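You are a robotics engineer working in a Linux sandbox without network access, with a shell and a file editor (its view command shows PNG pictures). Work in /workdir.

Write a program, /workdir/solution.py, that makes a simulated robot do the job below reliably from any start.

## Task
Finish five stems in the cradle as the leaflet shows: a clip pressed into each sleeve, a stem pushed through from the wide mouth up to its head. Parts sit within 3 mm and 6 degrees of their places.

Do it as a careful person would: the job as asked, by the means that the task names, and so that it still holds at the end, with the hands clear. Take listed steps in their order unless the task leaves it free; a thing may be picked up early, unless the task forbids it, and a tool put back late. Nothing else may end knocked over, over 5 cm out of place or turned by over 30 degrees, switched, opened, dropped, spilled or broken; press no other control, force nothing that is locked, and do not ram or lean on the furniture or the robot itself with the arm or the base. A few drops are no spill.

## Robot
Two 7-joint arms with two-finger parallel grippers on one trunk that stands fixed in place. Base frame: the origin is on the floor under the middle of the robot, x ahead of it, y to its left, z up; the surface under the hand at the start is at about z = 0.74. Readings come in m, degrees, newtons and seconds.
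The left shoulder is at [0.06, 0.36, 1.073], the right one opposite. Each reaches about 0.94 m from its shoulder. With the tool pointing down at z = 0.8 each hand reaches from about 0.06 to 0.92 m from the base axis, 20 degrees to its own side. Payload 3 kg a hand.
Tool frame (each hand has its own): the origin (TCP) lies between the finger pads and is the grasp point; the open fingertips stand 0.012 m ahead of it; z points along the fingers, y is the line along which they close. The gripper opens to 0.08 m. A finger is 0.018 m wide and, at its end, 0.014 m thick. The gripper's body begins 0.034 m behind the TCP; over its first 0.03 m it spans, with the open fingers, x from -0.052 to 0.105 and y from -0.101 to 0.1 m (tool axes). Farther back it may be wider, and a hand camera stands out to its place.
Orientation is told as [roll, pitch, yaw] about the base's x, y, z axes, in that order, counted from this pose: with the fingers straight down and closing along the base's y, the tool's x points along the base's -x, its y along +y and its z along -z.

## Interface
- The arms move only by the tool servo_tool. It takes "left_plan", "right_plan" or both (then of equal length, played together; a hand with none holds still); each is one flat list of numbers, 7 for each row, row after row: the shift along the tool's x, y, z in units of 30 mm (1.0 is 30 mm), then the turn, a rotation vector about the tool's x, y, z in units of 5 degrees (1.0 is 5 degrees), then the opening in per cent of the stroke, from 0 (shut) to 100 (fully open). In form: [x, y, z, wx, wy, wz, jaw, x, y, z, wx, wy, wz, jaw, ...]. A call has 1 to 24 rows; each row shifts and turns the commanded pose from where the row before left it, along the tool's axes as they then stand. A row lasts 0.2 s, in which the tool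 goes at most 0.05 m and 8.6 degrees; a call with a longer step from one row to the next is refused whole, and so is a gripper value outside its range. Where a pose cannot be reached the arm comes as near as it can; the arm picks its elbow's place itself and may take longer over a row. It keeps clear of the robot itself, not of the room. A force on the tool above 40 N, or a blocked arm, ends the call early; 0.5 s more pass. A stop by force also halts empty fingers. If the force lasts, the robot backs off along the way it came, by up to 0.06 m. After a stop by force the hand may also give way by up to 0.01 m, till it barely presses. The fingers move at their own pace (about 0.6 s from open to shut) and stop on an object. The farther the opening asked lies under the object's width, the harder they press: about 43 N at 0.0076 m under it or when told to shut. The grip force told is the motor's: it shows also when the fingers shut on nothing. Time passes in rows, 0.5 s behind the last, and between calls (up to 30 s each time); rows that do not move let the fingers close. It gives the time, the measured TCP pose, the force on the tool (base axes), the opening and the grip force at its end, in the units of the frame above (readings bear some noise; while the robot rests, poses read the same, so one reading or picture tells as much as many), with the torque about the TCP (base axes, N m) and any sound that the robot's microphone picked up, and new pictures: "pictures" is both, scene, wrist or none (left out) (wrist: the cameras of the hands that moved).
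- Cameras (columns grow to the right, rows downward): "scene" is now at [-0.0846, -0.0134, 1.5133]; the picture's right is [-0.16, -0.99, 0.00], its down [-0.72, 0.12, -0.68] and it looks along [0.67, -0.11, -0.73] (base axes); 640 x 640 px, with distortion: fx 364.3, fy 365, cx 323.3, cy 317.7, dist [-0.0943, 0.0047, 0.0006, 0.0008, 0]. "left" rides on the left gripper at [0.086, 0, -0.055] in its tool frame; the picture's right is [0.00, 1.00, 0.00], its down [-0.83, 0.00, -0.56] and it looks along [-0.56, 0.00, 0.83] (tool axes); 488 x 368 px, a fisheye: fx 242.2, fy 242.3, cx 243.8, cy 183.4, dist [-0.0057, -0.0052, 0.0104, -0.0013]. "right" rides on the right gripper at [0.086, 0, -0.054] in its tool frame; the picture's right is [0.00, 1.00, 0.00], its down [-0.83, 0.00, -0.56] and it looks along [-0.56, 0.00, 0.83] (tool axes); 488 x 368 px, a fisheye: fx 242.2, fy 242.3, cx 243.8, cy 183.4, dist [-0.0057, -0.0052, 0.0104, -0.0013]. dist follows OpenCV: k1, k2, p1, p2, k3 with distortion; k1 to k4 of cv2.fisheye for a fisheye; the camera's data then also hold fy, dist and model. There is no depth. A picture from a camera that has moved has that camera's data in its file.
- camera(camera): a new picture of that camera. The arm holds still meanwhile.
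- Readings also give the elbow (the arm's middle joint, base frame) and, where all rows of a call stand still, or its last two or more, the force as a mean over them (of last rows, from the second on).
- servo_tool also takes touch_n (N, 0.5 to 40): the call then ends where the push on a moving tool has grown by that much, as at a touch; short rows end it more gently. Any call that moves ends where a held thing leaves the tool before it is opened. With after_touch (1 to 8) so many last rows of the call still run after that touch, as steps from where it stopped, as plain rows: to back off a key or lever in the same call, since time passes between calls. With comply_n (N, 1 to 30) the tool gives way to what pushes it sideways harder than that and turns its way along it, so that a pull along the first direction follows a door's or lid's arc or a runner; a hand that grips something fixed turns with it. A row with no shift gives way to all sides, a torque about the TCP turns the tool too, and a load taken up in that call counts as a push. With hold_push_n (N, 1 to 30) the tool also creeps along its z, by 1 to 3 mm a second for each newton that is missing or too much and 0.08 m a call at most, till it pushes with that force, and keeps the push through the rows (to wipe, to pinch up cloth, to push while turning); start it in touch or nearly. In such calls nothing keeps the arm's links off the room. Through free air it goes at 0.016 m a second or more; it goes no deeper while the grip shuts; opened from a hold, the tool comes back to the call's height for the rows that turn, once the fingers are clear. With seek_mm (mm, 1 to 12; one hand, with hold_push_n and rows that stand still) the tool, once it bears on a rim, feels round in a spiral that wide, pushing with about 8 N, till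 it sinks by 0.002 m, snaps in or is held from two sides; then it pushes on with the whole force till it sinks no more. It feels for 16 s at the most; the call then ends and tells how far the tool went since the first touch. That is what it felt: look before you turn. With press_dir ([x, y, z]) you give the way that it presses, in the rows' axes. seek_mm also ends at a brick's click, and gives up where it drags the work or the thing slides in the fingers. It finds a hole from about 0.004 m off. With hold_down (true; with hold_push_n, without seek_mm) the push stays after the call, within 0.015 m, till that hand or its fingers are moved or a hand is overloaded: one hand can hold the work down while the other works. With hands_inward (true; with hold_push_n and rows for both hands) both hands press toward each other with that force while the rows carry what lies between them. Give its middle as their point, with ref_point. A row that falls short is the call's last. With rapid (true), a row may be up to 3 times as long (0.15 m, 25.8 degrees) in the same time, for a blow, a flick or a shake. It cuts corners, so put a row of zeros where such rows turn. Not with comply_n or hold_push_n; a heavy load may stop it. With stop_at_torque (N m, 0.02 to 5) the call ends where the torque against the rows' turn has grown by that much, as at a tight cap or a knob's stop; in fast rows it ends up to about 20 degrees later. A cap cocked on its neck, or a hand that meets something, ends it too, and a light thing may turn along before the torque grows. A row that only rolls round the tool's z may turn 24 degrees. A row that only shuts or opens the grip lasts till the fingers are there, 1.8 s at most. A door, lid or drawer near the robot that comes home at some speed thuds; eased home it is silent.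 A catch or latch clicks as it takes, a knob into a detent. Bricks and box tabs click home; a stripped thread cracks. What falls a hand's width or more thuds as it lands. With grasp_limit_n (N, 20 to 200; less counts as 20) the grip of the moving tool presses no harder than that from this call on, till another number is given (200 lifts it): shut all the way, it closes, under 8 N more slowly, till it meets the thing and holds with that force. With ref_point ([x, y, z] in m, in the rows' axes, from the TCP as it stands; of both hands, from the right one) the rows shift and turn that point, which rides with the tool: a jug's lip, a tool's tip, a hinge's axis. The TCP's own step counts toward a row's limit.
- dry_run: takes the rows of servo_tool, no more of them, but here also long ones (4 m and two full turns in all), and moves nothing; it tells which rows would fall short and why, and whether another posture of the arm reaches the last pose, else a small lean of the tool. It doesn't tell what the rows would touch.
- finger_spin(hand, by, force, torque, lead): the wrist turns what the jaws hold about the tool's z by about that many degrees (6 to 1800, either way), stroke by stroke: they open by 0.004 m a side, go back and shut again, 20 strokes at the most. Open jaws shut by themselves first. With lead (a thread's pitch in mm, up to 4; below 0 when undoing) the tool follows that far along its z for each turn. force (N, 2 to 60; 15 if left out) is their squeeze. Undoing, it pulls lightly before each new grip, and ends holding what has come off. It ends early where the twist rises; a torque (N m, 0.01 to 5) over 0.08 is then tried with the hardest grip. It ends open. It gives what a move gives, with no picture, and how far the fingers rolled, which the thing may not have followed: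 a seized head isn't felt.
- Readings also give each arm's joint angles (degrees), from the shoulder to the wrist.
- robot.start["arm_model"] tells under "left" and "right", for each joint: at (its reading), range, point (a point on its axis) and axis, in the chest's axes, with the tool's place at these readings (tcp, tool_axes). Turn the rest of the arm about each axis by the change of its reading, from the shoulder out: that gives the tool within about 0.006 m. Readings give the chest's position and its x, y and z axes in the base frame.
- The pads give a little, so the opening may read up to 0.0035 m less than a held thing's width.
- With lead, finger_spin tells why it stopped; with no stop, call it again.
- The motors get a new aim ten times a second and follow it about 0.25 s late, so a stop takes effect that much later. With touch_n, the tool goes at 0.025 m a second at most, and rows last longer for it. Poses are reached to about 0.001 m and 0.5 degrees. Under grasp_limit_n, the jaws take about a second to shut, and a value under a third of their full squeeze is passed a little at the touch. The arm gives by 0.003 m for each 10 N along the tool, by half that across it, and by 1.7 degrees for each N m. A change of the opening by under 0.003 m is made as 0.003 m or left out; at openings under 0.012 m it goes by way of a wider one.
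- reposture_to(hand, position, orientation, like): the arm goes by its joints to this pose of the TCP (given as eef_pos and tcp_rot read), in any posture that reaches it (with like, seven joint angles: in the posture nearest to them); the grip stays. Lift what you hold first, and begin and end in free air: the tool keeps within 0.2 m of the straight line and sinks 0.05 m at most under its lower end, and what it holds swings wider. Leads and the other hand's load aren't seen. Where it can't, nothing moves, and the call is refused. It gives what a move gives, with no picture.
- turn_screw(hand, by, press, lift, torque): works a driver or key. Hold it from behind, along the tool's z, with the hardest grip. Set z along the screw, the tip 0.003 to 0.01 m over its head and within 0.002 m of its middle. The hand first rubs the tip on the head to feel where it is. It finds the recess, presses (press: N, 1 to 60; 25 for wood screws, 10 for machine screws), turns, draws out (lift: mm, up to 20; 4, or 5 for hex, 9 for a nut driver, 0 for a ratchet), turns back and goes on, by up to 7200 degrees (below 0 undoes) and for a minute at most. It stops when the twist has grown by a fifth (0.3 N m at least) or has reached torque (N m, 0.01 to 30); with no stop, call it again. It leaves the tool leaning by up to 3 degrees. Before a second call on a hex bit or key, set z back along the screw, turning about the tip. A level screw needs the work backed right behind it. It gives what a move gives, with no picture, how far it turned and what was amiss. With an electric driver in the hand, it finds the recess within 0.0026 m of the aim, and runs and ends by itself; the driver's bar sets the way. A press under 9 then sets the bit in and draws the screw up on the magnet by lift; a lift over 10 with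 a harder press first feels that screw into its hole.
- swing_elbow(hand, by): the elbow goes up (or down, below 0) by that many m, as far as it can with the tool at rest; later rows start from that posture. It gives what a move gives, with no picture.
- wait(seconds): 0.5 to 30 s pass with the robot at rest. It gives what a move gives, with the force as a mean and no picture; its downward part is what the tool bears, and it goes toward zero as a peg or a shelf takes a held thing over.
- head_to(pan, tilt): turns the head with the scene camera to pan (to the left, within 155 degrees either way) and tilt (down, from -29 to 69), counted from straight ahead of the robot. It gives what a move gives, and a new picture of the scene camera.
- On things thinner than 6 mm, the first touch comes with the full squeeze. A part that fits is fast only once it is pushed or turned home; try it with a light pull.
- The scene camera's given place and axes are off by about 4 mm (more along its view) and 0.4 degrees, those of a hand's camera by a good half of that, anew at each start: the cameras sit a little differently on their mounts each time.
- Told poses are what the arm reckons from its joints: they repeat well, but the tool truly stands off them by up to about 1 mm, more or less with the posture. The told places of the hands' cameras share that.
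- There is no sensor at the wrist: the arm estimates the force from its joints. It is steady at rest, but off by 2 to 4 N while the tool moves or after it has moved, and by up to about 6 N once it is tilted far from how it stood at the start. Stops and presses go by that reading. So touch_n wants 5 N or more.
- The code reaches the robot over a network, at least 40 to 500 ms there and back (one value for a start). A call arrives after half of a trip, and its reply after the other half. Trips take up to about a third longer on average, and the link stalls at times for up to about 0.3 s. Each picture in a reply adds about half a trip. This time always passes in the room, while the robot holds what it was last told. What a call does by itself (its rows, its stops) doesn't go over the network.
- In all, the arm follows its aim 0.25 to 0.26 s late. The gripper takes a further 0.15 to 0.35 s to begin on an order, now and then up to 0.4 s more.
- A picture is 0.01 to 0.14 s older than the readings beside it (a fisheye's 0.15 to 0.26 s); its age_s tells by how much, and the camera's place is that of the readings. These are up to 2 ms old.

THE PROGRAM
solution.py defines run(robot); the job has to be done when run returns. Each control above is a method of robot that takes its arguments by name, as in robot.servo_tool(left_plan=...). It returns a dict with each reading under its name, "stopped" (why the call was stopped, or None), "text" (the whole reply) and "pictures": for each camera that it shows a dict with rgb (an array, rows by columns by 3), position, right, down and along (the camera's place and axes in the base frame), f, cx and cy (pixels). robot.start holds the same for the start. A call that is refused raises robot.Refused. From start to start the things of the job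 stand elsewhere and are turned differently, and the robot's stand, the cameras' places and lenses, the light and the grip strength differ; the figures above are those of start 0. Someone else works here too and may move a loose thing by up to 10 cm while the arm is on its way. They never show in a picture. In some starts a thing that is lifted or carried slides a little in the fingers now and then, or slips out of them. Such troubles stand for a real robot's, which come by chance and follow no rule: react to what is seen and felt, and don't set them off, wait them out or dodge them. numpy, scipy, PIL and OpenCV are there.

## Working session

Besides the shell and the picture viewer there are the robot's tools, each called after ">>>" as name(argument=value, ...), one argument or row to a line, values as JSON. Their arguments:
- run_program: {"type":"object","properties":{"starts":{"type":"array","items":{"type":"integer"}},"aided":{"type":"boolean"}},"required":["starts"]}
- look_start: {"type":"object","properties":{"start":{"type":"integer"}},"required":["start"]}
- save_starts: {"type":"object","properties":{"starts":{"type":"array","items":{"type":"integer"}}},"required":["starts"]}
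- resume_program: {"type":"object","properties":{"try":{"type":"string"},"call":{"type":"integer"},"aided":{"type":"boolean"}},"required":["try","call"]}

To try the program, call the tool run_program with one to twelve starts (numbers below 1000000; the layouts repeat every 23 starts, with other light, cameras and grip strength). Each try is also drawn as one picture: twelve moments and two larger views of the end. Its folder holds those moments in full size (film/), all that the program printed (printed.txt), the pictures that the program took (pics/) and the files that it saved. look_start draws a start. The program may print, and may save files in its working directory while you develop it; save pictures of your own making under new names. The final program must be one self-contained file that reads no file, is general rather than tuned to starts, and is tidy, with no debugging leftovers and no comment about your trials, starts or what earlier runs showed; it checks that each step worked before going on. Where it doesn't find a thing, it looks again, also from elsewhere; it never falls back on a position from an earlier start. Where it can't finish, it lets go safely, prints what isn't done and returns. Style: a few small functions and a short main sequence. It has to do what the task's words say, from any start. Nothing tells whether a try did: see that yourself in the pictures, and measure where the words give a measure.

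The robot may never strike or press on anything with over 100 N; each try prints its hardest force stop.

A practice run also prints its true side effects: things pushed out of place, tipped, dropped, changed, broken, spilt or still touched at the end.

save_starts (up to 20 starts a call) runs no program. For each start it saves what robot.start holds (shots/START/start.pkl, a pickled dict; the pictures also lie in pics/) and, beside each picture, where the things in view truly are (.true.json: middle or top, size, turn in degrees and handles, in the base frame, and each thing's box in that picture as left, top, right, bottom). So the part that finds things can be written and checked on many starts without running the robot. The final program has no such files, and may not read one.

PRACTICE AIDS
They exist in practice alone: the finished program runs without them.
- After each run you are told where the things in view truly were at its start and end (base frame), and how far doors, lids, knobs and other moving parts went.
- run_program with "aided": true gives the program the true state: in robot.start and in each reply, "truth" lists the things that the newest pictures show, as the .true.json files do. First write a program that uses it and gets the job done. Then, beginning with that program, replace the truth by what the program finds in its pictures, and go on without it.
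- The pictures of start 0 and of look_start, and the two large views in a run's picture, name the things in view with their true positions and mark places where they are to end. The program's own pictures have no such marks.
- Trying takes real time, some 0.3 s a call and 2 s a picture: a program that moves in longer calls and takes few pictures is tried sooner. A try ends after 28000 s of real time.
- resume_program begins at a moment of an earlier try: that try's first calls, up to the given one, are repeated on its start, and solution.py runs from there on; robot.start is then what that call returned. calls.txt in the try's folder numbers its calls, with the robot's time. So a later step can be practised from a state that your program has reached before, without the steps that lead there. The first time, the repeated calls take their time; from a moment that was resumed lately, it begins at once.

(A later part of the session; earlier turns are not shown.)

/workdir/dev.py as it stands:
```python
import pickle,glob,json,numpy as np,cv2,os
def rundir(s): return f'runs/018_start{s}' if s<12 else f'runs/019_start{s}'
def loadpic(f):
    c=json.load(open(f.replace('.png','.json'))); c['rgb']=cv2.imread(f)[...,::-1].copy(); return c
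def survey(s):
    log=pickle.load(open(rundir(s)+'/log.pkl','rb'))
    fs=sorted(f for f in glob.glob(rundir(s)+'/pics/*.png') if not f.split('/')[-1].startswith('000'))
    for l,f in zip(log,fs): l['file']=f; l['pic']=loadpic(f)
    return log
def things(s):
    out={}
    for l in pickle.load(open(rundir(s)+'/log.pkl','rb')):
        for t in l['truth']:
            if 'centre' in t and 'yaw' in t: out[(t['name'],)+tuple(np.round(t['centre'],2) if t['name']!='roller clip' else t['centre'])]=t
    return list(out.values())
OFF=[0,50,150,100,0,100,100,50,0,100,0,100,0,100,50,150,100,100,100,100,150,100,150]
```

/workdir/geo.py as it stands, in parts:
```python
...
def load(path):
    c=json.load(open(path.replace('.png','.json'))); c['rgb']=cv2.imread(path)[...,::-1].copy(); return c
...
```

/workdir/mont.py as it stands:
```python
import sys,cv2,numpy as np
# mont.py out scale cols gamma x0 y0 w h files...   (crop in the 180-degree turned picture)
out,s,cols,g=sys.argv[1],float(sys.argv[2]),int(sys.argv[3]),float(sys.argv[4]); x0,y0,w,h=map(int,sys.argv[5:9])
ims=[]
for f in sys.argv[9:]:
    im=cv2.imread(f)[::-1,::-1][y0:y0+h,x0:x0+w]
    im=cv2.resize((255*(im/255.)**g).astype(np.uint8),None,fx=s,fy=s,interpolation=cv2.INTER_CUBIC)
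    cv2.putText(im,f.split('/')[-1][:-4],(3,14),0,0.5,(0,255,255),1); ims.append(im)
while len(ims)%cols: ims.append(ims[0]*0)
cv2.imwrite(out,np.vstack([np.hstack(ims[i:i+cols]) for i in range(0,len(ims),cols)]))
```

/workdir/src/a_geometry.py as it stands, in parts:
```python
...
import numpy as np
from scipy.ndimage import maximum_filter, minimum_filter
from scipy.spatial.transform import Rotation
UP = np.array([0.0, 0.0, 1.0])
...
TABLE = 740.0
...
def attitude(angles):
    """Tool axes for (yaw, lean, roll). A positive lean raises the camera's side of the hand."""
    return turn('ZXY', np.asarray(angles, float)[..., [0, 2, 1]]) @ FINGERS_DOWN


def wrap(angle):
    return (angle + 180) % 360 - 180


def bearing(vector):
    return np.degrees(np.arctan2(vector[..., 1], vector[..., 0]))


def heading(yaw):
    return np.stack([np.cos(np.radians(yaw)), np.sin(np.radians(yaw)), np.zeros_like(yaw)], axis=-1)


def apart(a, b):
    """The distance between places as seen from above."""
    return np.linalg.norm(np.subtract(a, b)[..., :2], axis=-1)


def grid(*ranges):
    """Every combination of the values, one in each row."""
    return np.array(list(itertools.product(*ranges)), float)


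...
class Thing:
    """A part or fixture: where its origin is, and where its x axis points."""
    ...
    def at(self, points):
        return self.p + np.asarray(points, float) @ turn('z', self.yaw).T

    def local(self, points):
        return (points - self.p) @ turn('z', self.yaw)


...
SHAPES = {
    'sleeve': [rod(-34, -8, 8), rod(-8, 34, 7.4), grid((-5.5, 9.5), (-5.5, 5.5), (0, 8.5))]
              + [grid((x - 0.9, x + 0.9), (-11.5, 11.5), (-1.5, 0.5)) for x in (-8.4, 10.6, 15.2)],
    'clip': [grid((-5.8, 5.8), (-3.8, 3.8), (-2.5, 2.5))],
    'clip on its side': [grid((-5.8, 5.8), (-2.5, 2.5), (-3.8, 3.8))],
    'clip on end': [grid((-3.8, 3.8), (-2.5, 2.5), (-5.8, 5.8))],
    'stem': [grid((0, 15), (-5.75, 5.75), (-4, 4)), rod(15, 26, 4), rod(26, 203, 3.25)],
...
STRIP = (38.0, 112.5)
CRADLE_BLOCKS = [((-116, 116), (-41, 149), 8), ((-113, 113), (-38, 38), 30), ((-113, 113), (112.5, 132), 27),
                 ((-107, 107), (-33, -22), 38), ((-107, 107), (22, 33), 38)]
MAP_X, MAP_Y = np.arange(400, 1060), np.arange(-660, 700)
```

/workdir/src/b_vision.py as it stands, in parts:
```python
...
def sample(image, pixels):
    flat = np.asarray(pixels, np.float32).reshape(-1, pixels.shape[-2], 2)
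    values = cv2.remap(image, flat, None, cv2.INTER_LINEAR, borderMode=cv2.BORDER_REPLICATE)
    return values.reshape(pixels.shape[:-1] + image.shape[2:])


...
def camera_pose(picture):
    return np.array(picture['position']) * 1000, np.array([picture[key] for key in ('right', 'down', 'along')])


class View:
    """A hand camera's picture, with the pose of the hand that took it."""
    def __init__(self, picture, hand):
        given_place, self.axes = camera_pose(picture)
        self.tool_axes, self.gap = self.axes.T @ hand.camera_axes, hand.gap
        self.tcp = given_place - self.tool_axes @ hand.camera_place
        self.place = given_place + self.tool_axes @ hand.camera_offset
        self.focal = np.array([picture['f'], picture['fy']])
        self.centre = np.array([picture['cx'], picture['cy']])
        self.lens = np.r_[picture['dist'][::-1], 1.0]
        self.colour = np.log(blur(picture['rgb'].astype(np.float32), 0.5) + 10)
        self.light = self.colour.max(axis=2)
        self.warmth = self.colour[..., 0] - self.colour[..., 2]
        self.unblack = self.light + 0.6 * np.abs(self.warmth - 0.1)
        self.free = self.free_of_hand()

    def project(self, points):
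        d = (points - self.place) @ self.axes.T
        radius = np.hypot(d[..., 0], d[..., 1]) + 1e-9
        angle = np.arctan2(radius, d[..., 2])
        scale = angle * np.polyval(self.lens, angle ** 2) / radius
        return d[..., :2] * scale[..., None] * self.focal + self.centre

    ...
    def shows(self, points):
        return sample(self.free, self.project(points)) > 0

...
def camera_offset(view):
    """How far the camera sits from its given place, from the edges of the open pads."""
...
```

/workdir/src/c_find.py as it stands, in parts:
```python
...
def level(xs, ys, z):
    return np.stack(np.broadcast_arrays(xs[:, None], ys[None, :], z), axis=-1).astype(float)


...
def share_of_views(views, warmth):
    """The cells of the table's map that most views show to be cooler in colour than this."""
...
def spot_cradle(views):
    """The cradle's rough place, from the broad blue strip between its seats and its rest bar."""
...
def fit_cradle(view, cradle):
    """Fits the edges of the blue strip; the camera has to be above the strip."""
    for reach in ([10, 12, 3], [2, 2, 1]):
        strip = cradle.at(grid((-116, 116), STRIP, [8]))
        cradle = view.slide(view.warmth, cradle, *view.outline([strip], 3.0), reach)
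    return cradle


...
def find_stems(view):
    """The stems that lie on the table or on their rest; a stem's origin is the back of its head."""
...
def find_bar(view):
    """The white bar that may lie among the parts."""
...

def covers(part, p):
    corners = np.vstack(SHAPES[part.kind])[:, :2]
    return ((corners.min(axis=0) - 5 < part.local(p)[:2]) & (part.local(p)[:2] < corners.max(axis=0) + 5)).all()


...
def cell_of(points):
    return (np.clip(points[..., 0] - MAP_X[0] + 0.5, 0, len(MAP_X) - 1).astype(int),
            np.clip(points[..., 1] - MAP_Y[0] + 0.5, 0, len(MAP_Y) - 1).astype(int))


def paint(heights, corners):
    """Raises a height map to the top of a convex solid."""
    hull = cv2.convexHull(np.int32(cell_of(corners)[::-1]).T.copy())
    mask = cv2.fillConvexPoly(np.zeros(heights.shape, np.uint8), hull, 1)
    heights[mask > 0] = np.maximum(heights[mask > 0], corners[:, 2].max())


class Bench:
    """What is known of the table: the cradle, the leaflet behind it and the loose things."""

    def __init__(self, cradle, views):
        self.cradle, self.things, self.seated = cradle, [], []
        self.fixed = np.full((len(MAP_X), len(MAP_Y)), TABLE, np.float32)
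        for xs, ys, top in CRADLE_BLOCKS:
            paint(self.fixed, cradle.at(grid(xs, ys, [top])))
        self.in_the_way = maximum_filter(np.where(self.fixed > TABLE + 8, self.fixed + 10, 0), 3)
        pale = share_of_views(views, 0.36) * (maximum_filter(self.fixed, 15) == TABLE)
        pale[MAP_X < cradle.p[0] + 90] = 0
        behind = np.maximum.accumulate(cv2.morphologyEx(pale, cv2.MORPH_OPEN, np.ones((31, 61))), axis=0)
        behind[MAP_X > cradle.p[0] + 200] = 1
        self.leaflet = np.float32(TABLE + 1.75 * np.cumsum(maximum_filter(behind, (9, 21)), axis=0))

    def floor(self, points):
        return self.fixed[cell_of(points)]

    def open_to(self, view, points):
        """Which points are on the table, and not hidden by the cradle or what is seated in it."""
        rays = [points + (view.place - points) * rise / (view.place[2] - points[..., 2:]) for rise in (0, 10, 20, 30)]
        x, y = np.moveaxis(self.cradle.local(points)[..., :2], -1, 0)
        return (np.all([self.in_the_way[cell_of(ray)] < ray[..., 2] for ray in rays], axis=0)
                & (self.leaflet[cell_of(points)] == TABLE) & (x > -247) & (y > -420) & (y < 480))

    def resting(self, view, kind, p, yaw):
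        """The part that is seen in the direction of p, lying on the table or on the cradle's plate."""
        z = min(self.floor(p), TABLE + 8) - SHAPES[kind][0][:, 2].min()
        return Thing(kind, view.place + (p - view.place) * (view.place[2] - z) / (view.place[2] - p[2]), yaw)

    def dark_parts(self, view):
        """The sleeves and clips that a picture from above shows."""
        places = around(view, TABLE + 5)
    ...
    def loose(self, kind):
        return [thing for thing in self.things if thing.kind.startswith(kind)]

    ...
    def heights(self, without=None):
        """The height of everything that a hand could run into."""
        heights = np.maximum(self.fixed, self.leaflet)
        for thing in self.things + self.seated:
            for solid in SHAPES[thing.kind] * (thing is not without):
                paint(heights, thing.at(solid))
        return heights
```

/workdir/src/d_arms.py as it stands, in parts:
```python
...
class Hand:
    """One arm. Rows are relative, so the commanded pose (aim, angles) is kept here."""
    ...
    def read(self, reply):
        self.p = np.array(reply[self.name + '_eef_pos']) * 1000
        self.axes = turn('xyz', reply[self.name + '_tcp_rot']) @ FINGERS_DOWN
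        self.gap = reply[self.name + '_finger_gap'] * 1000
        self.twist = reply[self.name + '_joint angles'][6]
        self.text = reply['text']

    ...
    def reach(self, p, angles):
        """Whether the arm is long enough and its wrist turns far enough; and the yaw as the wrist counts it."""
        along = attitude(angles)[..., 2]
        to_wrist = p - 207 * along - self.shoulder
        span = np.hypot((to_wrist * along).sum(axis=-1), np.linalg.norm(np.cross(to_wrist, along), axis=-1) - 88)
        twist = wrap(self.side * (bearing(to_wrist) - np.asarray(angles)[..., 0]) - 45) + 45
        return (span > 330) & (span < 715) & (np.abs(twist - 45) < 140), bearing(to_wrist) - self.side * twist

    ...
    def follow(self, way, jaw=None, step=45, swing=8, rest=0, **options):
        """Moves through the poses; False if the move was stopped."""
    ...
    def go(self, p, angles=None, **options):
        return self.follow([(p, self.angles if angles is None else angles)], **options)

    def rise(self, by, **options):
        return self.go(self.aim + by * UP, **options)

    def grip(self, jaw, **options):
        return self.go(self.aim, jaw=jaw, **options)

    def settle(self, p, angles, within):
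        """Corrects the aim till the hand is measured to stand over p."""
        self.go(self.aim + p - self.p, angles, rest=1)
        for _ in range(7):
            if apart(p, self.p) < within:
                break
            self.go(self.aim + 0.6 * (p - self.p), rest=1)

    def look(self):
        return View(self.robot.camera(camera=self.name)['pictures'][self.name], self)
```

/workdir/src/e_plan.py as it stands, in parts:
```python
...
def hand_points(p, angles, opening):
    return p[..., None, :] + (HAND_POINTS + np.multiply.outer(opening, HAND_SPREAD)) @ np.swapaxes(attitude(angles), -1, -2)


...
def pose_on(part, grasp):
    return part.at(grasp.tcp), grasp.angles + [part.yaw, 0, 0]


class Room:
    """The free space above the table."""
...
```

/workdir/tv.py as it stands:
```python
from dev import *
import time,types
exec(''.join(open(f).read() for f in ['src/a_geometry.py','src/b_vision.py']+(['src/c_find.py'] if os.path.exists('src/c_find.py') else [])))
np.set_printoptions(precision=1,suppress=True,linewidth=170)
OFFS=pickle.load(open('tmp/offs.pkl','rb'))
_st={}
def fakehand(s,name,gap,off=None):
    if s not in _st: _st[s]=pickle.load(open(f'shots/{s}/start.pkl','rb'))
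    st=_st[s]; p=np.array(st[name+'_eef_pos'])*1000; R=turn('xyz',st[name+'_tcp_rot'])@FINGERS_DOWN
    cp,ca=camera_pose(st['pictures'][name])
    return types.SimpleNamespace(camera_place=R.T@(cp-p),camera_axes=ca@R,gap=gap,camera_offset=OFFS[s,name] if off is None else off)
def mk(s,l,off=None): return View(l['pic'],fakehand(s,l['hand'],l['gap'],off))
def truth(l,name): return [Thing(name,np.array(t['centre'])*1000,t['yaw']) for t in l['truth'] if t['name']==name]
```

```bash
cd /workdir && python - <<'EOF'
s=open('src/b_vision.py').read()
s=s.replace("""        given_place, self.axes = camera_pose(picture)
""","""        self.picture, self.hand = picture, hand
        given_place, self.axes = camera_pose(picture)
""")
open('src/b_vision.py','w').write(s)

s=open('src/c_find.py').read()
a=s.index('class Bench:'); b=s.index('    def floor(')
s=s[:a]+'''class Bench:
    """What is known of the table: the cradle, the leaflet behind it and the loose things."""

    def __init__(self):
        self.cradle, self.things, self.seated = None, [], []
        self.fixed = np.full((len(MAP_X), len(MAP_Y)), TABLE, np.float32)
        self.leaflet = self.fixed + np.float32(60 + 1.75 * np.maximum(MAP_X - 900, 0))[:, None]
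        self.in_the_way = self.fixed

    def place_cradle(self, cradle, views):
        self.cradle, self.fixed = cradle, np.full_like(self.fixed, TABLE)
        for xs, ys, top in CRADLE_BLOCKS:
            paint(self.fixed, cradle.at(grid(xs, ys, [top])))
        self.in_the_way = maximum_filter(np.where(self.fixed > TABLE + 8, self.fixed + 10, 0), 3)
        pale = share_of_views(views, 0.36) * (maximum_filter(self.fixed, 15) == TABLE)
        pale[MAP_X < cradle.p[0] + 90] = 0
        behind = np.maximum.accumulate(cv2.morphologyEx(pale, cv2.MORPH_OPEN, np.ones((31, 61))), axis=0)
        behind[MAP_X > cradle.p[0] + 200] = 1
        self.leaflet = np.float32(TABLE + 1.75 * np.cumsum(maximum_filter(behind, (9, 21)), axis=0))

    def seats(self):
        """Where the sleeves belong, the farthest first."""
        return [Thing('sleeve', self.cradle.at([x, 0, 35]), self.cradle.yaw + 90) for x in (90, 45, 0, -45, -90)]

'''+s[b:]
s+='''
    def free_spots(self, part):
        """Places on the table with room to set this part down and take it again."""
        spots = grid(np.arange(570, 780, 20), self.cradle.p[1] + np.arange(-120, 390, 20), [TABLE])
        room = distance_transform_edt(self.heights(part) == TABLE)[cell_of(spots)]
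        spots, room = spots[room > 22 + SHAPES[part.kind][0].max()], room[room > 22 + SHAPES[part.kind][0].max()]
        effort = apart(spots, [600, 100, 0]) - 4 * np.minimum(room, 60)
        return spots[np.argsort(effort)] - SHAPES[part.kind][0][:, 2].min() * UP
'''
open('src/c_find.py','w').write(s)
s=open('src/a_geometry.py').read()
s=s.replace("from scipy.ndimage import maximum_filter, minimum_filter","from scipy.ndimage import distance_transform_edt, maximum_filter, minimum_filter")
open('src/a_geometry.py','w').write(s)
EOF
cat > src/f_job.py <<'EOF'


# ---------------------------------------------------------------- moving about

CRUISE = TABLE + 62


class Unfinished(Exception):
    """A step of the job cannot be done."""


class Rig:
    """Both hands and the bench that they work on."""

    def __init__(self, robot):
        self.left, self.right = self.hands = [Hand(robot, 'left'), Hand(robot, 'right')]
        self.bench = Bench()

    def room(self, without=None):
        return Room(self.bench.heights(without))

    def glide(self, hand, p, angles, **options):
        """Takes the hand up, over everything on the table and clear of the leaflet, to a pose at or above p."""
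        room, way = self.room(), []
        angles = np.r_[hand.reach(p, angles)[1], angles[1:]]
        count = int(max(np.linalg.norm(p - hand.aim) / 38, np.linalg.norm(angles - hand.angles) / 7.8)) + 2
        for index, pose in enumerate(np.linspace(np.r_[hand.aim, hand.angles], np.r_[p, angles], count)):
            q, turned = pose[:3], pose[3:]
            q[2] += max(CRUISE - hand_points(q, turned, hand.jaw)[:, 2].min(), 0)
            inward = q + np.outer(np.arange(0, 200, 4) * (0 < index < count - 1), heading(bearing(hand.shoulder - q)))
            way.append((inward[np.argmax(room.cost(hand, inward, np.tile(turned, (50, 1)), 80) < 1)], turned))
        return hand.follow(way[:1] + way, rest=1, **options)

    def park(self, hand):
        p = np.array([480.0, 540 * hand.side, 1020])
        if apart(hand.aim, p) > 50:
            twist = np.clip(hand.side * (bearing(p - hand.shoulder) - hand.angles[0]), -80, 170)
            self.glide(hand, p, np.array([bearing(p - hand.shoulder) - hand.side * twist, 0, 0]))

    def travel(self, hand, p, angles, **options):
        self.park(self.left if hand is self.right else self.right)
        return self.glide(hand, p, angles, **options)

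    def look_down(self, p, heights, hands=None):
        """A picture from straight above p, from as near the first of the heights as there is room for."""
        yaw, lean, height = grid(range(-180, 180, 15), (0, 12, 24, 34, -12), heights).T
        angles, room, options = np.c_[yaw, lean, 0 * yaw], self.room(), []
        for hand in hands or self.hands:
            poses = p * [1, 1, 0] + np.outer(TABLE + height, UP) - attitude(angles) @ hand.camera_place
            cost = (2 * room.cost(hand, poses, angles, 80) + abs(height - heights[0]) / 15 + abs(lean - 18) / 30
                    + abs(hand.reach(poses, angles)[1] - hand.angles[0]) / 120 + apart(hand.aim, p) / 300)
            options.append((cost.min(), hand, poses[cost.argmin()], angles[cost.argmin()]))
        cost, hand, pose, angles = min(options, key=lambda option: option[0])
        if cost == np.inf:
            return None
        if self.travel(hand, pose, angles, jaw=80) and pose[2] < hand.aim[2]:
            hand.go(pose, touch_n=8)
        hand.follow([(hand.aim, hand.angles)], rest=1)
        return hand.look()

    def sweep(self, shift, height):
        """Pictures of the whole work area."""
        stops = [(self.right, 625, -270), (self.right, 830, -270), (self.right, 830, -70), (self.right, 625, -70),
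                 (self.left, 625, 390), (self.left, 830, 390), (self.left, 830, 170), (self.left, 625, 170)]
        views = [self.look_down(np.array([x, y, TABLE]) + shift, [height, height + 40], [hand]) for hand, x, y in stops]
        return [view for view in views if view]

    def note_all(self, views):
        self.bench.note([thing for view in views
                         for thing in self.bench.dark_parts(view) + find_stems(view) + find_bar(view)])

    def survey(self):
        """Calibrates the hand cameras, and finds the cradle and the parts."""
        views = self.sweep(np.zeros(3), 230)
        for hand in self.hands:
            hand.camera_offset = np.median([camera_offset(view)[0] for view in views if view.hand is hand], axis=0)
        views = [View(view.picture, view.hand) for view in views]
        cradle = spot_cradle(views) or spot_cradle(views + self.sweep(np.array([-40, 90, 0]), 280))
        if not cradle:
            raise Unfinished('the cradle was not found')
        view = self.look_down(cradle.at([0, np.mean(STRIP), 0]), [190, 230])
        self.bench.place_cradle(fit_cradle(view, cradle), views)
        self.note_all(views + [view])

    def lower(self, hand, p):
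        """Lowers the hand to p till it touches something; tells by how much it stayed above."""
        hand.settle(np.r_[p[:2], hand.aim[2]], 1.0)
        for above, within in ((9, 0.4), (0, np.inf)):
            if hand.p[2] > p[2] + above and not hand.rise(p[2] + above - hand.p[2], touch_n=6):
                break
            hand.settle(np.r_[p[:2], hand.p[2]], within)
        return hand.p[2] - p[2]

    def take(self, hand, grasp, part):
        """Grips the part; True if the jaws hold something."""
        p, angles = pose_on(part, grasp)
        if not self.travel(hand, p, angles, jaw=grasp.opening) or self.lower(hand, p) > 2:
            return False
        hand.grip(0, grasp_limit_n=25)
        return hand.gap > 2

    def put(self, hand, grasp, goal):
        """Sets down what the hand holds and opens it."""
        p, angles = pose_on(goal, grasp)
        self.travel(hand, p, angles)
        self.lower(hand, p)
        hand.grip(min(hand.gap + 12, 80))
EOF
python - <<'EOF'
s=open('/workdir/src/d_arms.py').read()
a=s.index('    def settle('); b=s.index('    def look(')
s=s[:a]+'''    def settle(self, p, within):
        """Corrects the aim till the hand is measured to stand over p."""
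        for _ in range(7):
            if apart(p, self.p) < within:
                break
            self.go(self.aim + 0.7 * (p - self.p), rest=1)

'''+s[b:]
open('/workdir/src/d_arms.py','w').write(s)
EOF
cat > src/z_dev.py <<'EOF'


# ================================================================ DEV ONLY
import pickle, time, base64, zlib
np.set_printoptions(precision=1, suppress=True, linewidth=170)
DEV = dict(calls=0, truth=[], log=[], views=[], notes=[])
def note(*a):
    DEV['notes'].append(f"[{DEV['calls']}] " + ' '.join(map(str, a)))
def say(*a):
    note(*a); print(DEV['notes'][-1])
class Proxy:
    def __init__(self, robot):
        self.r = robot; self.start = robot.start; self.Refused = robot.Refused
    def __getattr__(self, name):
        f = getattr(self.r, name)
        def call(**k):
            reply = f(**k); DEV['calls'] += 1
            if name == 'camera':
                DEV['truth'] = reply.get('truth') or []
                DEV['views'].append(dict(call=DEV['calls'], hand=k['camera'], truth=DEV['truth'], tag=DEV.get('tag')))
            else:
                h = 'left' if 'left_plan' in k else 'right'
                heard = [l for l in reply['text'].split('\n') if 'heard' in l or 'reach' in l]
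                note(h[0], len(k.get(h + '_plan', [])) // 7, np.array(reply[h + '_eef_pos']) * 1000, np.array(reply[h + '_tcp_rot']), 'F', np.array(reply[h + '_contact_force']),
                     'gap %.1f' % (reply[h + '_finger_gap'] * 1000), {a: b for a, b in k.items() if 'plan' not in a} or '', reply['stopped'] or '', heard or '')
            return reply
        return call
TRUE_NAME = dict(slee='bare sleeve', clip='roller clip', stem='bare stem')
def true_of(part):
    ts = [t for t in DEV['truth'] if t['name'] == TRUE_NAME[part.kind[:4]]]
    if not ts: return None
    mid = part.at([101.5, 0, 0]) if part.kind == 'stem' else part.p
    t = min(ts, key=lambda t: apart(np.array(t['centre']) * 1000, mid))
    return Thing(part.kind, np.array(t['centre']) * 1000, t['yaw'], t)
def versus(part):
    t = true_of(part)
    if t is None: return f'{part.kind} {part.p} {part.yaw:.0f} s{part.score:.2f} no truth'
    return f'{part.kind} {part.p} {part.yaw:.0f} s{part.score:.2f} err {part.p - t.p} {wrap(part.yaw - t.yaw):.0f}'
_look = Hand.look
def _logged_look(self):
    v = _look(self); DEV['views'][-1].update(gap=self.gap, offset=self.camera_offset, camera_place=self.camera_place, camera_axes=self.camera_axes); return v
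Hand.look = _logged_look
def dump():
    open('notes.txt', 'w').write('\n'.join(DEV['notes'])); pickle.dump(DEV['views'], open('views.pkl', 'wb'))
EOF
cat > src/x1.py <<'EOF'

def run(robot):
    robot = Proxy(robot)
    try:
        rig = Rig(robot); t0 = time.time()
        rig.survey(); B = rig.bench
        say('cradle', B.cradle.p, B.cradle.yaw, [h.camera_offset for h in rig.hands], {k: len(B.loose(k)) for k in ('sleeve', 'clip', 'stem', 'bar')}, time.time() - t0)
        for clip in sorted(B.loose('clip'), key=score_of)[::-1][:6]:
            DEV['tag'] = 'clip'
            view = rig.look_down(clip.p, [80, 95, 110, 130, 160, 200])
            if view is None: say('no view', clip.p); continue
            near = [c for c in B.dark_parts(view) if c.kind == 'clip' and apart(c.p, clip.p) < 20]
            if not near: say('gone', clip.p, clip.score); continue
            fit = max((view.fit(replace(near[0], yaw=y), [2, 2, 15]) for y in range(0, 180, 30)), key=score_of)
            note('h %.0f' % (view.place[2] - 740), view.hand.angles, versus(fit))
    finally:
        dump()
EOF
cat > build.sh <<'EOF'
#!/bin/bash
# build.sh [dev files...]
cd /workdir; cat src/a_geometry.py src/b_vision.py src/c_find.py src/d_arms.py src/e_plan.py src/f_job.py $(ls src/g_*.py src/h_*.py 2>/dev/null) "$@" > solution.py; python -c "import solution" && wc -l solution.py
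EOF
chmod +x build.sh; ./build.sh src/z_dev.py src/x1.py
```

```text
803 solution.py
```

>>> run_program(
  starts=[0,14],
  aided=true,
)

```text
start 0: the program ran to its end; ended at 111 s after 50 calls; force stops 0; side effects: none; picture: runs/020_start0/film.png
truly, at the start (base frame, m): bare sleeve middle [0.587, 0.191, 0.748], turned 5.0 degrees; bare stem middle [0.7, -0.21, 0.755], turned 6.0 degrees; bare sleeve middle [0.587, 0.114, 0.748], turned 165.0 degrees; bare stem middle [0.702, -0.245, 0.755], turned 4.0 degrees; bare sleeve middle [0.849, 0.142, 0.748], turned -135.0 degrees; bare stem middle [0.704, -0.281, 0.755], turned 3.0 degrees; bare sleeve middle [0.725, 0.118, 0.748], turned -28.0 degrees; bare stem middle [0.706, -0.317, 0.755], turned 2.0 degrees; bare sleeve middle [0.795, 0.307, 0.748], turned 124.0 degrees; bare stem middle [0.708, -0.353, 0.755], turned 0.0 degrees; roller clip middle [0.708, 0.245, 0.742], turned -179.0 degrees; tied white cord middle [0.538, -0.235, 0.741]; tied white cord middle [0.539, -0.266, 0.741]; tied white cord middle [0.54, -0.301, 0.74]; tied white cord middle [0.541, -0.336, 0.74]; tied white cord middle [0.543, -0.368, 0.739]
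truly, at the end (base frame, m): bare sleeve middle [0.587, 0.191, 0.748], turned 5.0 degrees; bare stem middle [0.7, -0.21, 0.755], turned 6.0 degrees; bare sleeve middle [0.587, 0.114, 0.748], turned 165.0 degrees; bare stem middle [0.702, -0.245, 0.755], turned 4.0 degrees; bare sleeve middle [0.849, 0.142, 0.748], turned -135.0 degrees; bare stem middle [0.704, -0.281, 0.755], turned 3.0 degrees; bare sleeve middle [0.725, 0.118, 0.748], turned -28.0 degrees; bare stem middle [0.706, -0.317, 0.755], turned 2.0 degrees; bare stem middle [0.708, -0.353, 0.755], turned 0.0 degrees; roller clip middle [0.652, -0.14, 0.742], turned -170.0 degrees; roller clip middle [0.743, -0.121, 0.742], turned -71.0 degrees; clip bar middle [0.597, -0.017, 0.746], turned -90.0 degrees; tied white cord middle [0.538, -0.235, 0.741]; stem rest middle [0.717, -0.28, 0.746], turned -87.0 degrees; white tip middle [0.813, -0.196, 0.755], turned to 4.0 degrees (shut 0.0, open 90.0); tied white cord middle [0.539, -0.266, 0.741]
truly, parts that move: flat brown box right back ear turns from 90 (shut) to 0 (open) degrees: 0 at the start, 0 to 0 on the way, 0 at the end; white tip turns from 0 (shut) to 90 (open) degrees: 3 at the start, 3 to 4 on the way, 4 at the end; white tip turns from 0 (shut) to 90 (open) degrees: -5 at the start, -5 to -5 on the way, -5 at the end; white tip turns from 0 (shut) to 90 (open) degrees: 8 at the start, 8 to 8 on the way, 8 at the end; white tip turns from 0 (shut) to 90 (open) degrees: 3 at the start, 3 to 3 on the way, 3 at the end; white tip turns from 0 (shut) to 90 (open) degrees: -7 at the start, -7 to -7 on the way, -7 at the end; white tip turns from 0 (shut) to 90 (open) degrees: 4 at the start, 4 to 4 on the way, 4 at the end; flat brown box lid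 flap turns from 90 (shut) to 0 (open) degrees: 0 at the start, 0 to 0 on the way, 0 at the end
[30] cradle [769.8 -65.8 740. ] 0.16285480403894326 [array([-1.4,  0.1,  0.1]), array([ 2.4, -0.3, -2.1])] {'sleeve': 5, 'clip': 5, 'stem': 5, 'bar': 1} 70.47447061538696
[38] gone [707.7 244.9 742.5] 0.5399186
[42] gone [802.5  90.3 742.5] 0.47997826
[50] gone [ 745.2 -118.5  742.5] 0.37327033

start 14: the program ran to its end; ended at 95 s after 51 calls; force stops 0; side effects: none; picture: runs/020_start14/film.png
truly, at the start (base frame, m): bare sleeve middle [0.636, 0.308, 0.748], turned -83.0 degrees; bare stem middle [0.797, -0.199, 0.755], turned -2.0 degrees; bare sleeve middle [0.802, 0.303, 0.748], turned -13.0 degrees; bare stem middle [0.794, -0.234, 0.755], turned -4.0 degrees; bare sleeve middle [0.776, 0.23, 0.748], turned -167.0 degrees; bare stem middle [0.791, -0.27, 0.755], turned -5.0 degrees; bare sleeve middle [0.562, 0.282, 0.748], turned 43.0 degrees; bare stem middle [0.787, -0.306, 0.755], turned -6.0 degrees; bare sleeve middle [0.874, 0.226, 0.748], turned -143.0 degrees; bare stem middle [0.784, -0.341, 0.755], turned -8.0 degrees; tied white cord middle [0.633, -0.199, 0.745]; tied white cord middle [0.629, -0.231, 0.745]; tied white cord middle [0.625, -0.266, 0.745]; tied white cord middle [0.621, -0.301, 0.744]; tied white cord middle [0.617, -0.333, 0.744]; clip bar middle [0.597, 0.033, 0.746], turned -90.0 degrees
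truly, at the end (base frame, m): bare sleeve middle [0.636, 0.308, 0.748], turned -83.0 degrees; bare stem middle [0.797, -0.199, 0.755], turned -2.0 degrees; bare sleeve middle [0.802, 0.303, 0.748], turned -13.0 degrees; bare stem middle [0.794, -0.234, 0.755], turned -4.0 degrees; bare sleeve middle [0.776, 0.23, 0.748], turned -167.0 degrees; bare stem middle [0.791, -0.27, 0.755], turned -5.0 degrees; bare sleeve middle [0.562, 0.282, 0.748], turned 43.0 degrees; bare stem middle [0.787, -0.306, 0.755], turned -6.0 degrees; bare sleeve middle [0.874, 0.226, 0.748], turned -143.0 degrees; bare stem middle [0.784, -0.341, 0.755], turned -8.0 degrees; roller clip middle [0.755, -0.12, 0.742], turned 81.0 degrees; roller clip middle [0.575, 0.193, 0.742], turned -110.0 degrees; roller clip middle [0.698, -0.119, 0.742], turned 25.0 degrees; roller clip middle [0.624, 0.051, 0.742], turned -169.0 degrees; clip bar middle [0.597, 0.033, 0.746], turned -90.0 degrees; tied white cord middle [0.633, -0.199, 0.745]
truly, parts that move: flat brown box right lid wing turns from 90 (shut) to 0 (open) degrees: 0 at the start, 0 to 0 on the way, 0 at the end; flat brown box right back ear turns from 90 (shut) to 0 (open) degrees: 0 at the start, 0 to 0 on the way, 0 at the end; white tip turns from 0 (shut) to 90 (open) degrees: -5 at the start, -5 to -5 on the way, -5 at the end; white tip turns from 0 (shut) to 90 (open) degrees: 8 at the start, 8 to 8 on the way, 8 at the end; white tip turns from 0 (shut) to 90 (open) degrees: 3 at the start, 3 to 3 on the way, 3 at the end; white tip turns from 0 (shut) to 90 (open) degrees: 4 at the start, 4 to 4 on the way, 4 at the end; white tip turns from 0 (shut) to 90 (open) degrees: -7 at the start, -7 to -7 on the way, -7 at the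 end; white tip turns from 0 (shut) to 90 (open) degrees: 4 at the start, 4 to 4 on the way, 4 at the end
[30] cradle [770.2 -17.9 740. ] -0.17443597381546283 [array([-0.5,  1.9,  1.3]), array([-0.5,  2.2,  0.4])] {'sleeve': 5, 'clip': 5, 'stem': 5, 'bar': 1} 58.88601207733154
```

```bash
cd /workdir && cut -c1-200 runs/020_start0/notes.txt; grep -v "^\[[0-9]*\] [lr] " runs/020_start14/notes.txt; ls runs/020_start0/pics | tr '\n' ' '; python mont.py tmp/m.png 1 3 0.7 0 0 488 368 runs/020_start0/pics/03[4-9]_*.png runs/020_start0/pics/04*.png runs/020_start0/pics/050*.png
```

```text
[1] l 15 [ 480.3  540.3 1019.7] [0.  0.  0.1] F [ 0.7 -0.4  1.9] gap 80.0   
[2] r 8 [ 697.1 -270.2  898.6] [ 0.  12.  -0.1] F [ 0.5 -0.9 -2.3] gap 80.0   
[3] r 2 [ 697.  -270.   899.1] [ 0.  11.9 -0.1] F [-0.2 -1.6 -2.5] gap 80.0   
[5] r 13 [ 848.4 -339.8  898.6] [  0.   11.9 -75.3] F [ 1.6 -0.2 -1.1] gap 80.0   
[6] r 2 [ 848.5 -339.6  899. ] [  0.   11.9 -75.1] F [ 1.7  0.3 -0.8] gap 80.0   
[8] r 24 [792.2 -78.  898.3] [ 0.2 12.1 96.4] F [ 1.7 -0.7 -0.8] gap 80.0   
[9] r 6 [779.4 -19.3 898.8] [ -0.1  11.9 135. ] F [-0.2 -1.8  0.1] gap 80.0   
[10] r 2 [779.3 -19.5 898.9] [ -0.1  11.9 134.9] F [-0.1 -2.   0.1] gap 80.0   
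[12] r 9 [573.9 -19.9 898.7] [ -0.2  11.9 134.9] F [-0.5 -1.2 -0.1] gap 80.0   
[13] r 2 [574.2 -19.8 898.6] [ -0.1  11.9 134.9] F [-0.6 -1.1  0.1] gap 80.0   
[15] r 18 [ 479.3 -540.7 1020.2] [ -0.2   0.  134.8] F [ 0.1 -1.  -0.7] gap 80.0   
[16] l 11 [698.5 389.7 898.7] [ 0.  12.1  0. ] F [-0.2 -0.9  1.2] gap 80.0   
[17] l 2 [698.3 389.9 898.5] [ 0. 12.  0.] F [-0.1 -0.9  1. ] gap 80.0   
[19] l 15 [830.4 317.9 899.1] [  0.   12.  -90.1] F [-0.1 -0.5  1.2] gap 80.0   
[20] l 2 [830.3 317.7 899. ] [  0.   12.  -90.1] F [ 0.  -0.3  1.3] gap 80.0   
[22] l 9 [810.7  99.8 898.6] [   0.1   11.9 -105.1] F [-0.3 -1.6  1. ] gap 80.0   
[23] l 2 [810.7  99.9 898.5] [   0.1   11.9 -105.1] F [-0.3 -1.5  0.8] gap 80.0   
[25] l 9 [606.2 101.6 899. ] [   0.2   11.9 -105. ] F [-0.7 -0.7  1.3] gap 80.0   
[26] l 2 [606.4 101.7 898.6] [   0.1   11.9 -105.1] F [-0.7 -0.6  1.2] gap 80.0   
[28] l 9 [735.2 -52.9 858.9] [   0.    11.8 -119.9] F [ 0.4 -0.6  1.1] gap 80.0   
[29] l 2 [735.2 -52.7 858.6] [   0.    11.8 -119.9] F [ 0.3 -0.4  1.1] gap 80.0   
[30] cradle [769.8 -65.8 740. ] 0.16285480403894326 [array([-1.4,  0.1,  0.1]), array([ 2.4, -0.3, -2.1])] {'sleeve': 5, 'clip': 5, 'stem': 5, 'bar': 1} 70.47447061538696
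[31] l 9 [ 567.7 -162.   813.5] [   0.1    0.1 -165.3] F [-0.4 -0.8  0.2] gap 80.0   
[32] l 2 [ 568.1 -161.5  765.1] [   0.1    0.1 -165.2] F [ 0.4 -1.1  1.2] gap 80.0 {'touch_n': 8}  
[33] l 2 [ 568.1 -161.4  765.2] [   0.1    0.1 -165.2] F [ 0.5 -1.   1.1] gap 80.0   
[34] h 80 [-165.    0.   -0.] clip [ 651.3 -138.6  742.5] 9 s0.60 err [-0.7  1.4  0.5] 179
[35] l 15 [616.5 221.1 815.6] [   0.   -12.1 -164.9] F [-0.2  0.   2.2] gap 80.0   
[36] l 1 [616.8 221.5 784.1] [   0.   -12.  -164.9] F [-0.8 -0.4  1.1] gap 80.0 {'touch_n': 8}  
[37] l 2 [616.7 221.4 784.3] [   0.   -12.  -164.9] F [-0.7 -0.5  1.1] gap 80.0   
[38] gone [707.7 244.9 742.5] 0.5399186
[39] l 8 [710.6  66.4 815. ] [   0.   -12.  -165.3] F [-0.2 -0.4  1.5] gap 80.0   
[40] l 1 [711.5  66.2 783.9] [   0.1  -12.  -165.3] F [ 0.2 -0.6  2.2] gap 80.0 {'touch_n': 8}  
[41] l 2 [711.4  66.3 784.1] [   0.1  -12.  -165.3] F [ 0.2 -0.5  2.2] gap 80.0   
[42] gone [802.5  90.3 742.5] 0.47997826
[43] l 9 [562.4 -79.2 813.5] [  -0.1   -0.1 -165. ] F [ 0.1 -0.1  1.4] gap 80.0   
[44] l 2 [561.9 -79.5 765.1] [  -0.1   -0.2 -164.9] F [-0.1  0.   1.7] gap 80.0 {'touch_n': 8}  
[45] l 2 [562.1 -79.3 765.2] [  -0.1   -0.2 -164.9] F [0.1 0.  1.8] gap 80.0   
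[46] h 79 [-165.    0.   -0.] clip [643.6 -53.4 742.5] -8 s0.48 err [-0.4  1.6  0.5] -179
[47] l 7 [ 649.8 -117.7  815.1] [ -0.2 -12.1 179.6] F [ 0.2 -0.7  0.6] gap 80.0   
[48] l 1 [ 650.2 -117.5  798.9] [ -0.1 -11.9 179.7] F [ 0.8 -0.6  2.5] gap 80.0 {'touch_n': 8}  
[49] l 2 [ 650.2 -117.4  798.9] [ -0.2 -11.9 179.7] F [ 0.8 -0.5  2.5] gap 80.0   
[50] gone [ 745.2 -118.5  742.5] 0.37327033
[30] cradle [770.2 -17.9 740. ] -0.17443597381546283 [array([-0.5,  1.9,  1.3]), array([-0.5,  2.2,  0.4])] {'sleeve': 5, 'clip': 5, 'stem': 5, 'bar': 1} 58.88601207733154
[34] h 79 [-180.    0.   -0.] clip [ 756.  -121.3  742.5] 83 s0.51 err [ 1.  -1.3  0.5] 2
[39] h 110 [165.   0.   0.] clip [880.4 -91.  742.5] 112 s0.65 err [0.4 1.  0.5] -179
[43] h 80 [165.   0.   0.] clip [ 697.8 -118.6  742.5] 26 s0.53 err [-0.2  0.4  0.5] 1
[47] h 80 [165.   0.   0.] clip [574.4 193.4 742.5] 69 s0.53 err [-0.6  0.4  0.5] 179
[51] h 79 [165.   0.   0.] clip [623.8  51.1 742.5] 10 s0.55 err [-0.2  0.1  0.5] 179
000_left.json 000_left.png 000_right.json 000_right.png 000_scene.json 000_scene.png 005_right.json 005_right.png 009_right.json 009_right.png 014_right.json 014_right.png 018_right.json 018_right.png 023_left.json 023_left.png 028_left.json 028_left.png 032_left.json 032_left.png 036_left.json 036_left.png 040_left.json 040_left.png 045_left.json 045_left.png 051_left.json 051_left.png 056_left.json 056_left.png 061_left.json 061_left.png 066_left.json 066_left.png [ WARN:0@0.143] global loadsave.cpp:275 findDecoder imread_('runs/020_start0/pics/050*.png'): can't open/read file: check file path/integrity
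Traceback (most recent call last):
  File "/workdir/mont.py", line 6, in <module>
    im=cv2.imread(f)[::-1,::-1][y0:y0+h,x0:x0+w]
       ~~~~~~~~~~~~~^^^^^^^^^^^
TypeError: 'NoneType' object is not subscriptable
```

View /workdir/tmp/m.png

```text
The path /workdir/tmp/m.png does not exist. Please provide a valid path.
```

```bash
cd /workdir && cat >> dev.py <<'EOF'
def runviews(d):
    vs=pickle.load(open(d+'/views.pkl','rb'))
    fs=sorted((f for f in glob.glob(d+'/pics/*.png') if not f.split('/')[-1].startswith('000') and 'scene' not in f),key=lambda f:int(f.split('/')[-1].split('_')[0]))
    for l,f in zip(vs,fs[-len(vs):]): l['file']=f
    return vs
EOF
cat >> tv.py <<'EOF'
def rv(l): return View(loadpic(l['file']),types.SimpleNamespace(camera_place=l['camera_place'],camera_axes=l['camera_axes'],gap=l['gap'],camera_offset=l['offset']))
def patch(v,t,z,half=11,res=0.1,gamma=0.55):
    u=np.arange(-half,half,res); pl=t.at(level(-u,-u,0)); pl[...,2]=z
    im=cv2.remap(v.picture['rgb'],v.project(pl).astype(np.float32),None,cv2.INTER_CUBIC)[...,::-1]
    return (255*(im/255.)**gamma).astype(np.uint8).copy()
def sheet(ims,cols,out='tmp/m.png'):
    ims=list(ims)
    while len(ims)%cols: ims.append(ims[0]*0)
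    cv2.imwrite(out,np.vstack([np.hstack(ims[i:i+cols]) for i in range(0,len(ims),cols)]))
def label(im,txt): cv2.putText(im,txt,(2,12),0,0.42,(0,255,255),1); return im
EOF
cat > t9.py <<'EOF'
from tv import *
import sys
ims=[]
for d in sys.argv[1:]:
    for l in runviews(d):
        if l['tag']!='clip': continue
        v=rv(l)
        for t in truth(l,'roller clip'):
            if apart(t.p,v.place)<30 and v.shows(t.p[None])[0]: ims.append(label(patch(v,t,t.p[2]+3),f"{d[-2:]} {l['call']} h{v.place[2]-t.p[2]:.0f}"))
sheet(ims,4)
EOF
python t9.py runs/020_start0 runs/020_start14
```

```text
(no output)
```

View /workdir/tmp/m.png

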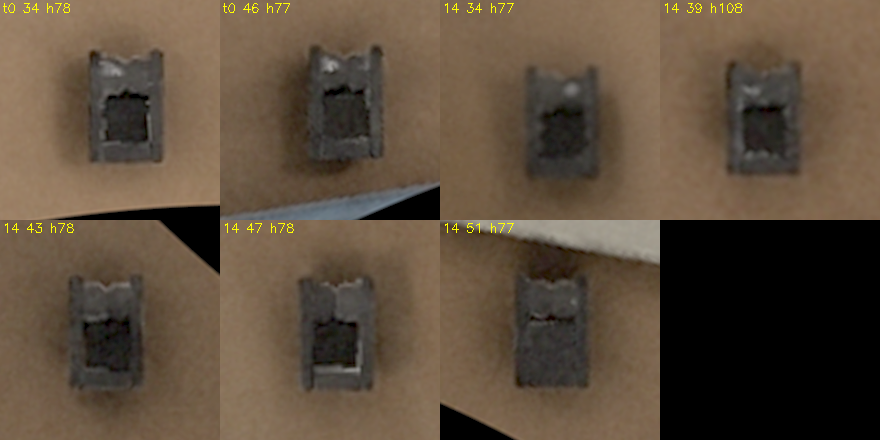

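```bash
cd /workdir && python - <<'EOF'
s=open('src/c_find.py').read()
s=s.replace('''def covers(part, p):''','''def read_clip(view, clip):
    """Fits a clip in a close picture from above. Face up, it shows a dark recess away from its roller's end."""
    ground = clip.p + SHAPES[clip.kind][0][:, 2].min() * UP
    clip = max((view.fit(Thing(kind, ground + SHAPES[kind][0][:, 2].max() * UP, yaw), [2, 2, 15])
                for kind in ('clip', 'clip on its side', 'clip on end') for yaw in range(0, 180, 30)), key=score_of)
    clip = view.fit(clip, [1, 1, 4])
    behind, ahead, rails = [np.median(sample(view.light, view.project(clip.at(grid(xs, ys, [2]))))) for xs, ys in (
        ((-3, -2.5, -2, -1.5), (-1.2, 0, 1.2)), ((1.5, 2, 2.5, 3), (-1.2, 0, 1.2)), (range(-3, 4), (-2.9, 2.9)))]
    clip.features = (ahead - behind, rails - min(ahead, behind))
    if clip.kind == 'clip' and rails - min(ahead, behind) < 0.15:
        return replace(clip, kind='clip face down')
    return clip if behind < ahead else replace(clip, yaw=wrap(clip.yaw + 180))


def covers(part, p):''')
open('src/c_find.py','w').write(s)
s=open('src/a_geometry.py').read()
s=s.replace("""    'clip on its side'""","""    'clip face down': [grid((-5.8, 5.8), (-3.8, 3.8), (-2.5, 2.5))],
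    'clip on its side'""")
open('src/a_geometry.py','w').write(s)
s=open('src/f_job.py').read()
s=s.replace("grid(range(-180, 180, 15), (0, 12, 24, 34, -12), heights).T","grid(range(-180, 180, 15), (0, 10, 20, 30), heights).T")
s=s.replace("""            poses = p * [1, 1, 0] + np.outer(TABLE + height, UP) - attitude(angles) @ hand.camera_place
""","""            cameras = p + np.outer(height, UP) - heading(yaw) * (0.1 * height * (lean == 0))[:, None]
            poses = cameras - attitude(angles) @ hand.camera_place
""")
open('src/f_job.py','w').write(s)
EOF
cat > t10.py <<'EOF'
from tv import *
import sys
ims=[]
for d in sys.argv[1:]:
    for l in runviews(d):
        if l['tag']!='clip': continue
        v=rv(l)
        for t in truth(l,'roller clip'):
            if apart(t.p,v.place)<30 and v.shows(t.p[None])[0]:
                g=Thing('clip',t.p*[1,1,0]+[1,-1,742.5 if t.p[2]<748 else 750.5],0)
                sc=[max(v.fit(Thing(k,g.p+(SHAPES[k][0][:,2].max()-2.5)*UP,y),[2,2,15]).score for y in range(0,180,30)) for k in('clip','clip on its side','clip on end')]
                c=read_clip(v,g)
                b,a,r=[np.median(sample(v.light, v.project(c.at(grid(xs, ys, [2]))))) for xs, ys in (((-3, -2.5, -2, -1.5), (-1.2, 0, 1.2)), ((1.5, 2, 2.5, 3), (-1.2, 0, 1.2)), (range(-3, 4), (-2.9, 2.9)))]
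                print(d[-7:],l['call'],'h%.0f'%(v.place[2]-t.p[2]),c.kind,t.local(c.p),'%.0f'%wrap(c.yaw-t.yaw),np.round(sc,2).tolist(),'dir %.2f up %.2f'%(a-b,r-b))
                ims.append(label(patch(v,c,c.p[2]+2.5,9),f"{d[-2:]} {l['call']} {c.kind[4:]}"))
sheet(ims,8)
EOF
python t10.py runs/020_start0 runs/020_start14
```

```text
_start0 34 h78 clip [ 0.4 -1.5  0.5] 0 [0.6000000238418579, 0.46000000834465027, 0.5199999809265137] dir 0.75 up 0.63
_start0 46 h77 clip [ 0.6 -1.5  0.5] 1 [0.47999998927116394, 0.3700000047683716, 0.41999998688697815] dir 0.36 up 0.42
start14 34 h77 clip [-1.2 -1.2  0.5] 1 [0.5099999904632568, 0.3400000035762787, 0.4699999988079071] dir 0.66 up 0.56
start14 39 h108 clip [-0.8  0.7  0.5] 0 [0.6499999761581421, 0.47999998927116394, 0.5199999809265137] dir 0.57 up 0.54
start14 43 h78 clip on end [-3.  -0.7  3.8] -174 [0.5299999713897705, 0.4000000059604645, 0.550000011920929] dir 0.64 up 0.89
start14 47 h78 clip [-0.2 -0.6  0.5] 1 [0.5299999713897705, 0.46000000834465027, 0.5199999809265137] dir 0.79 up 0.63
start14 51 h77 clip face down [ 0.1 -0.1  0.5] 180 [0.550000011920929, 0.4099999964237213, 0.41999998688697815] dir -0.20 up -0.17
```

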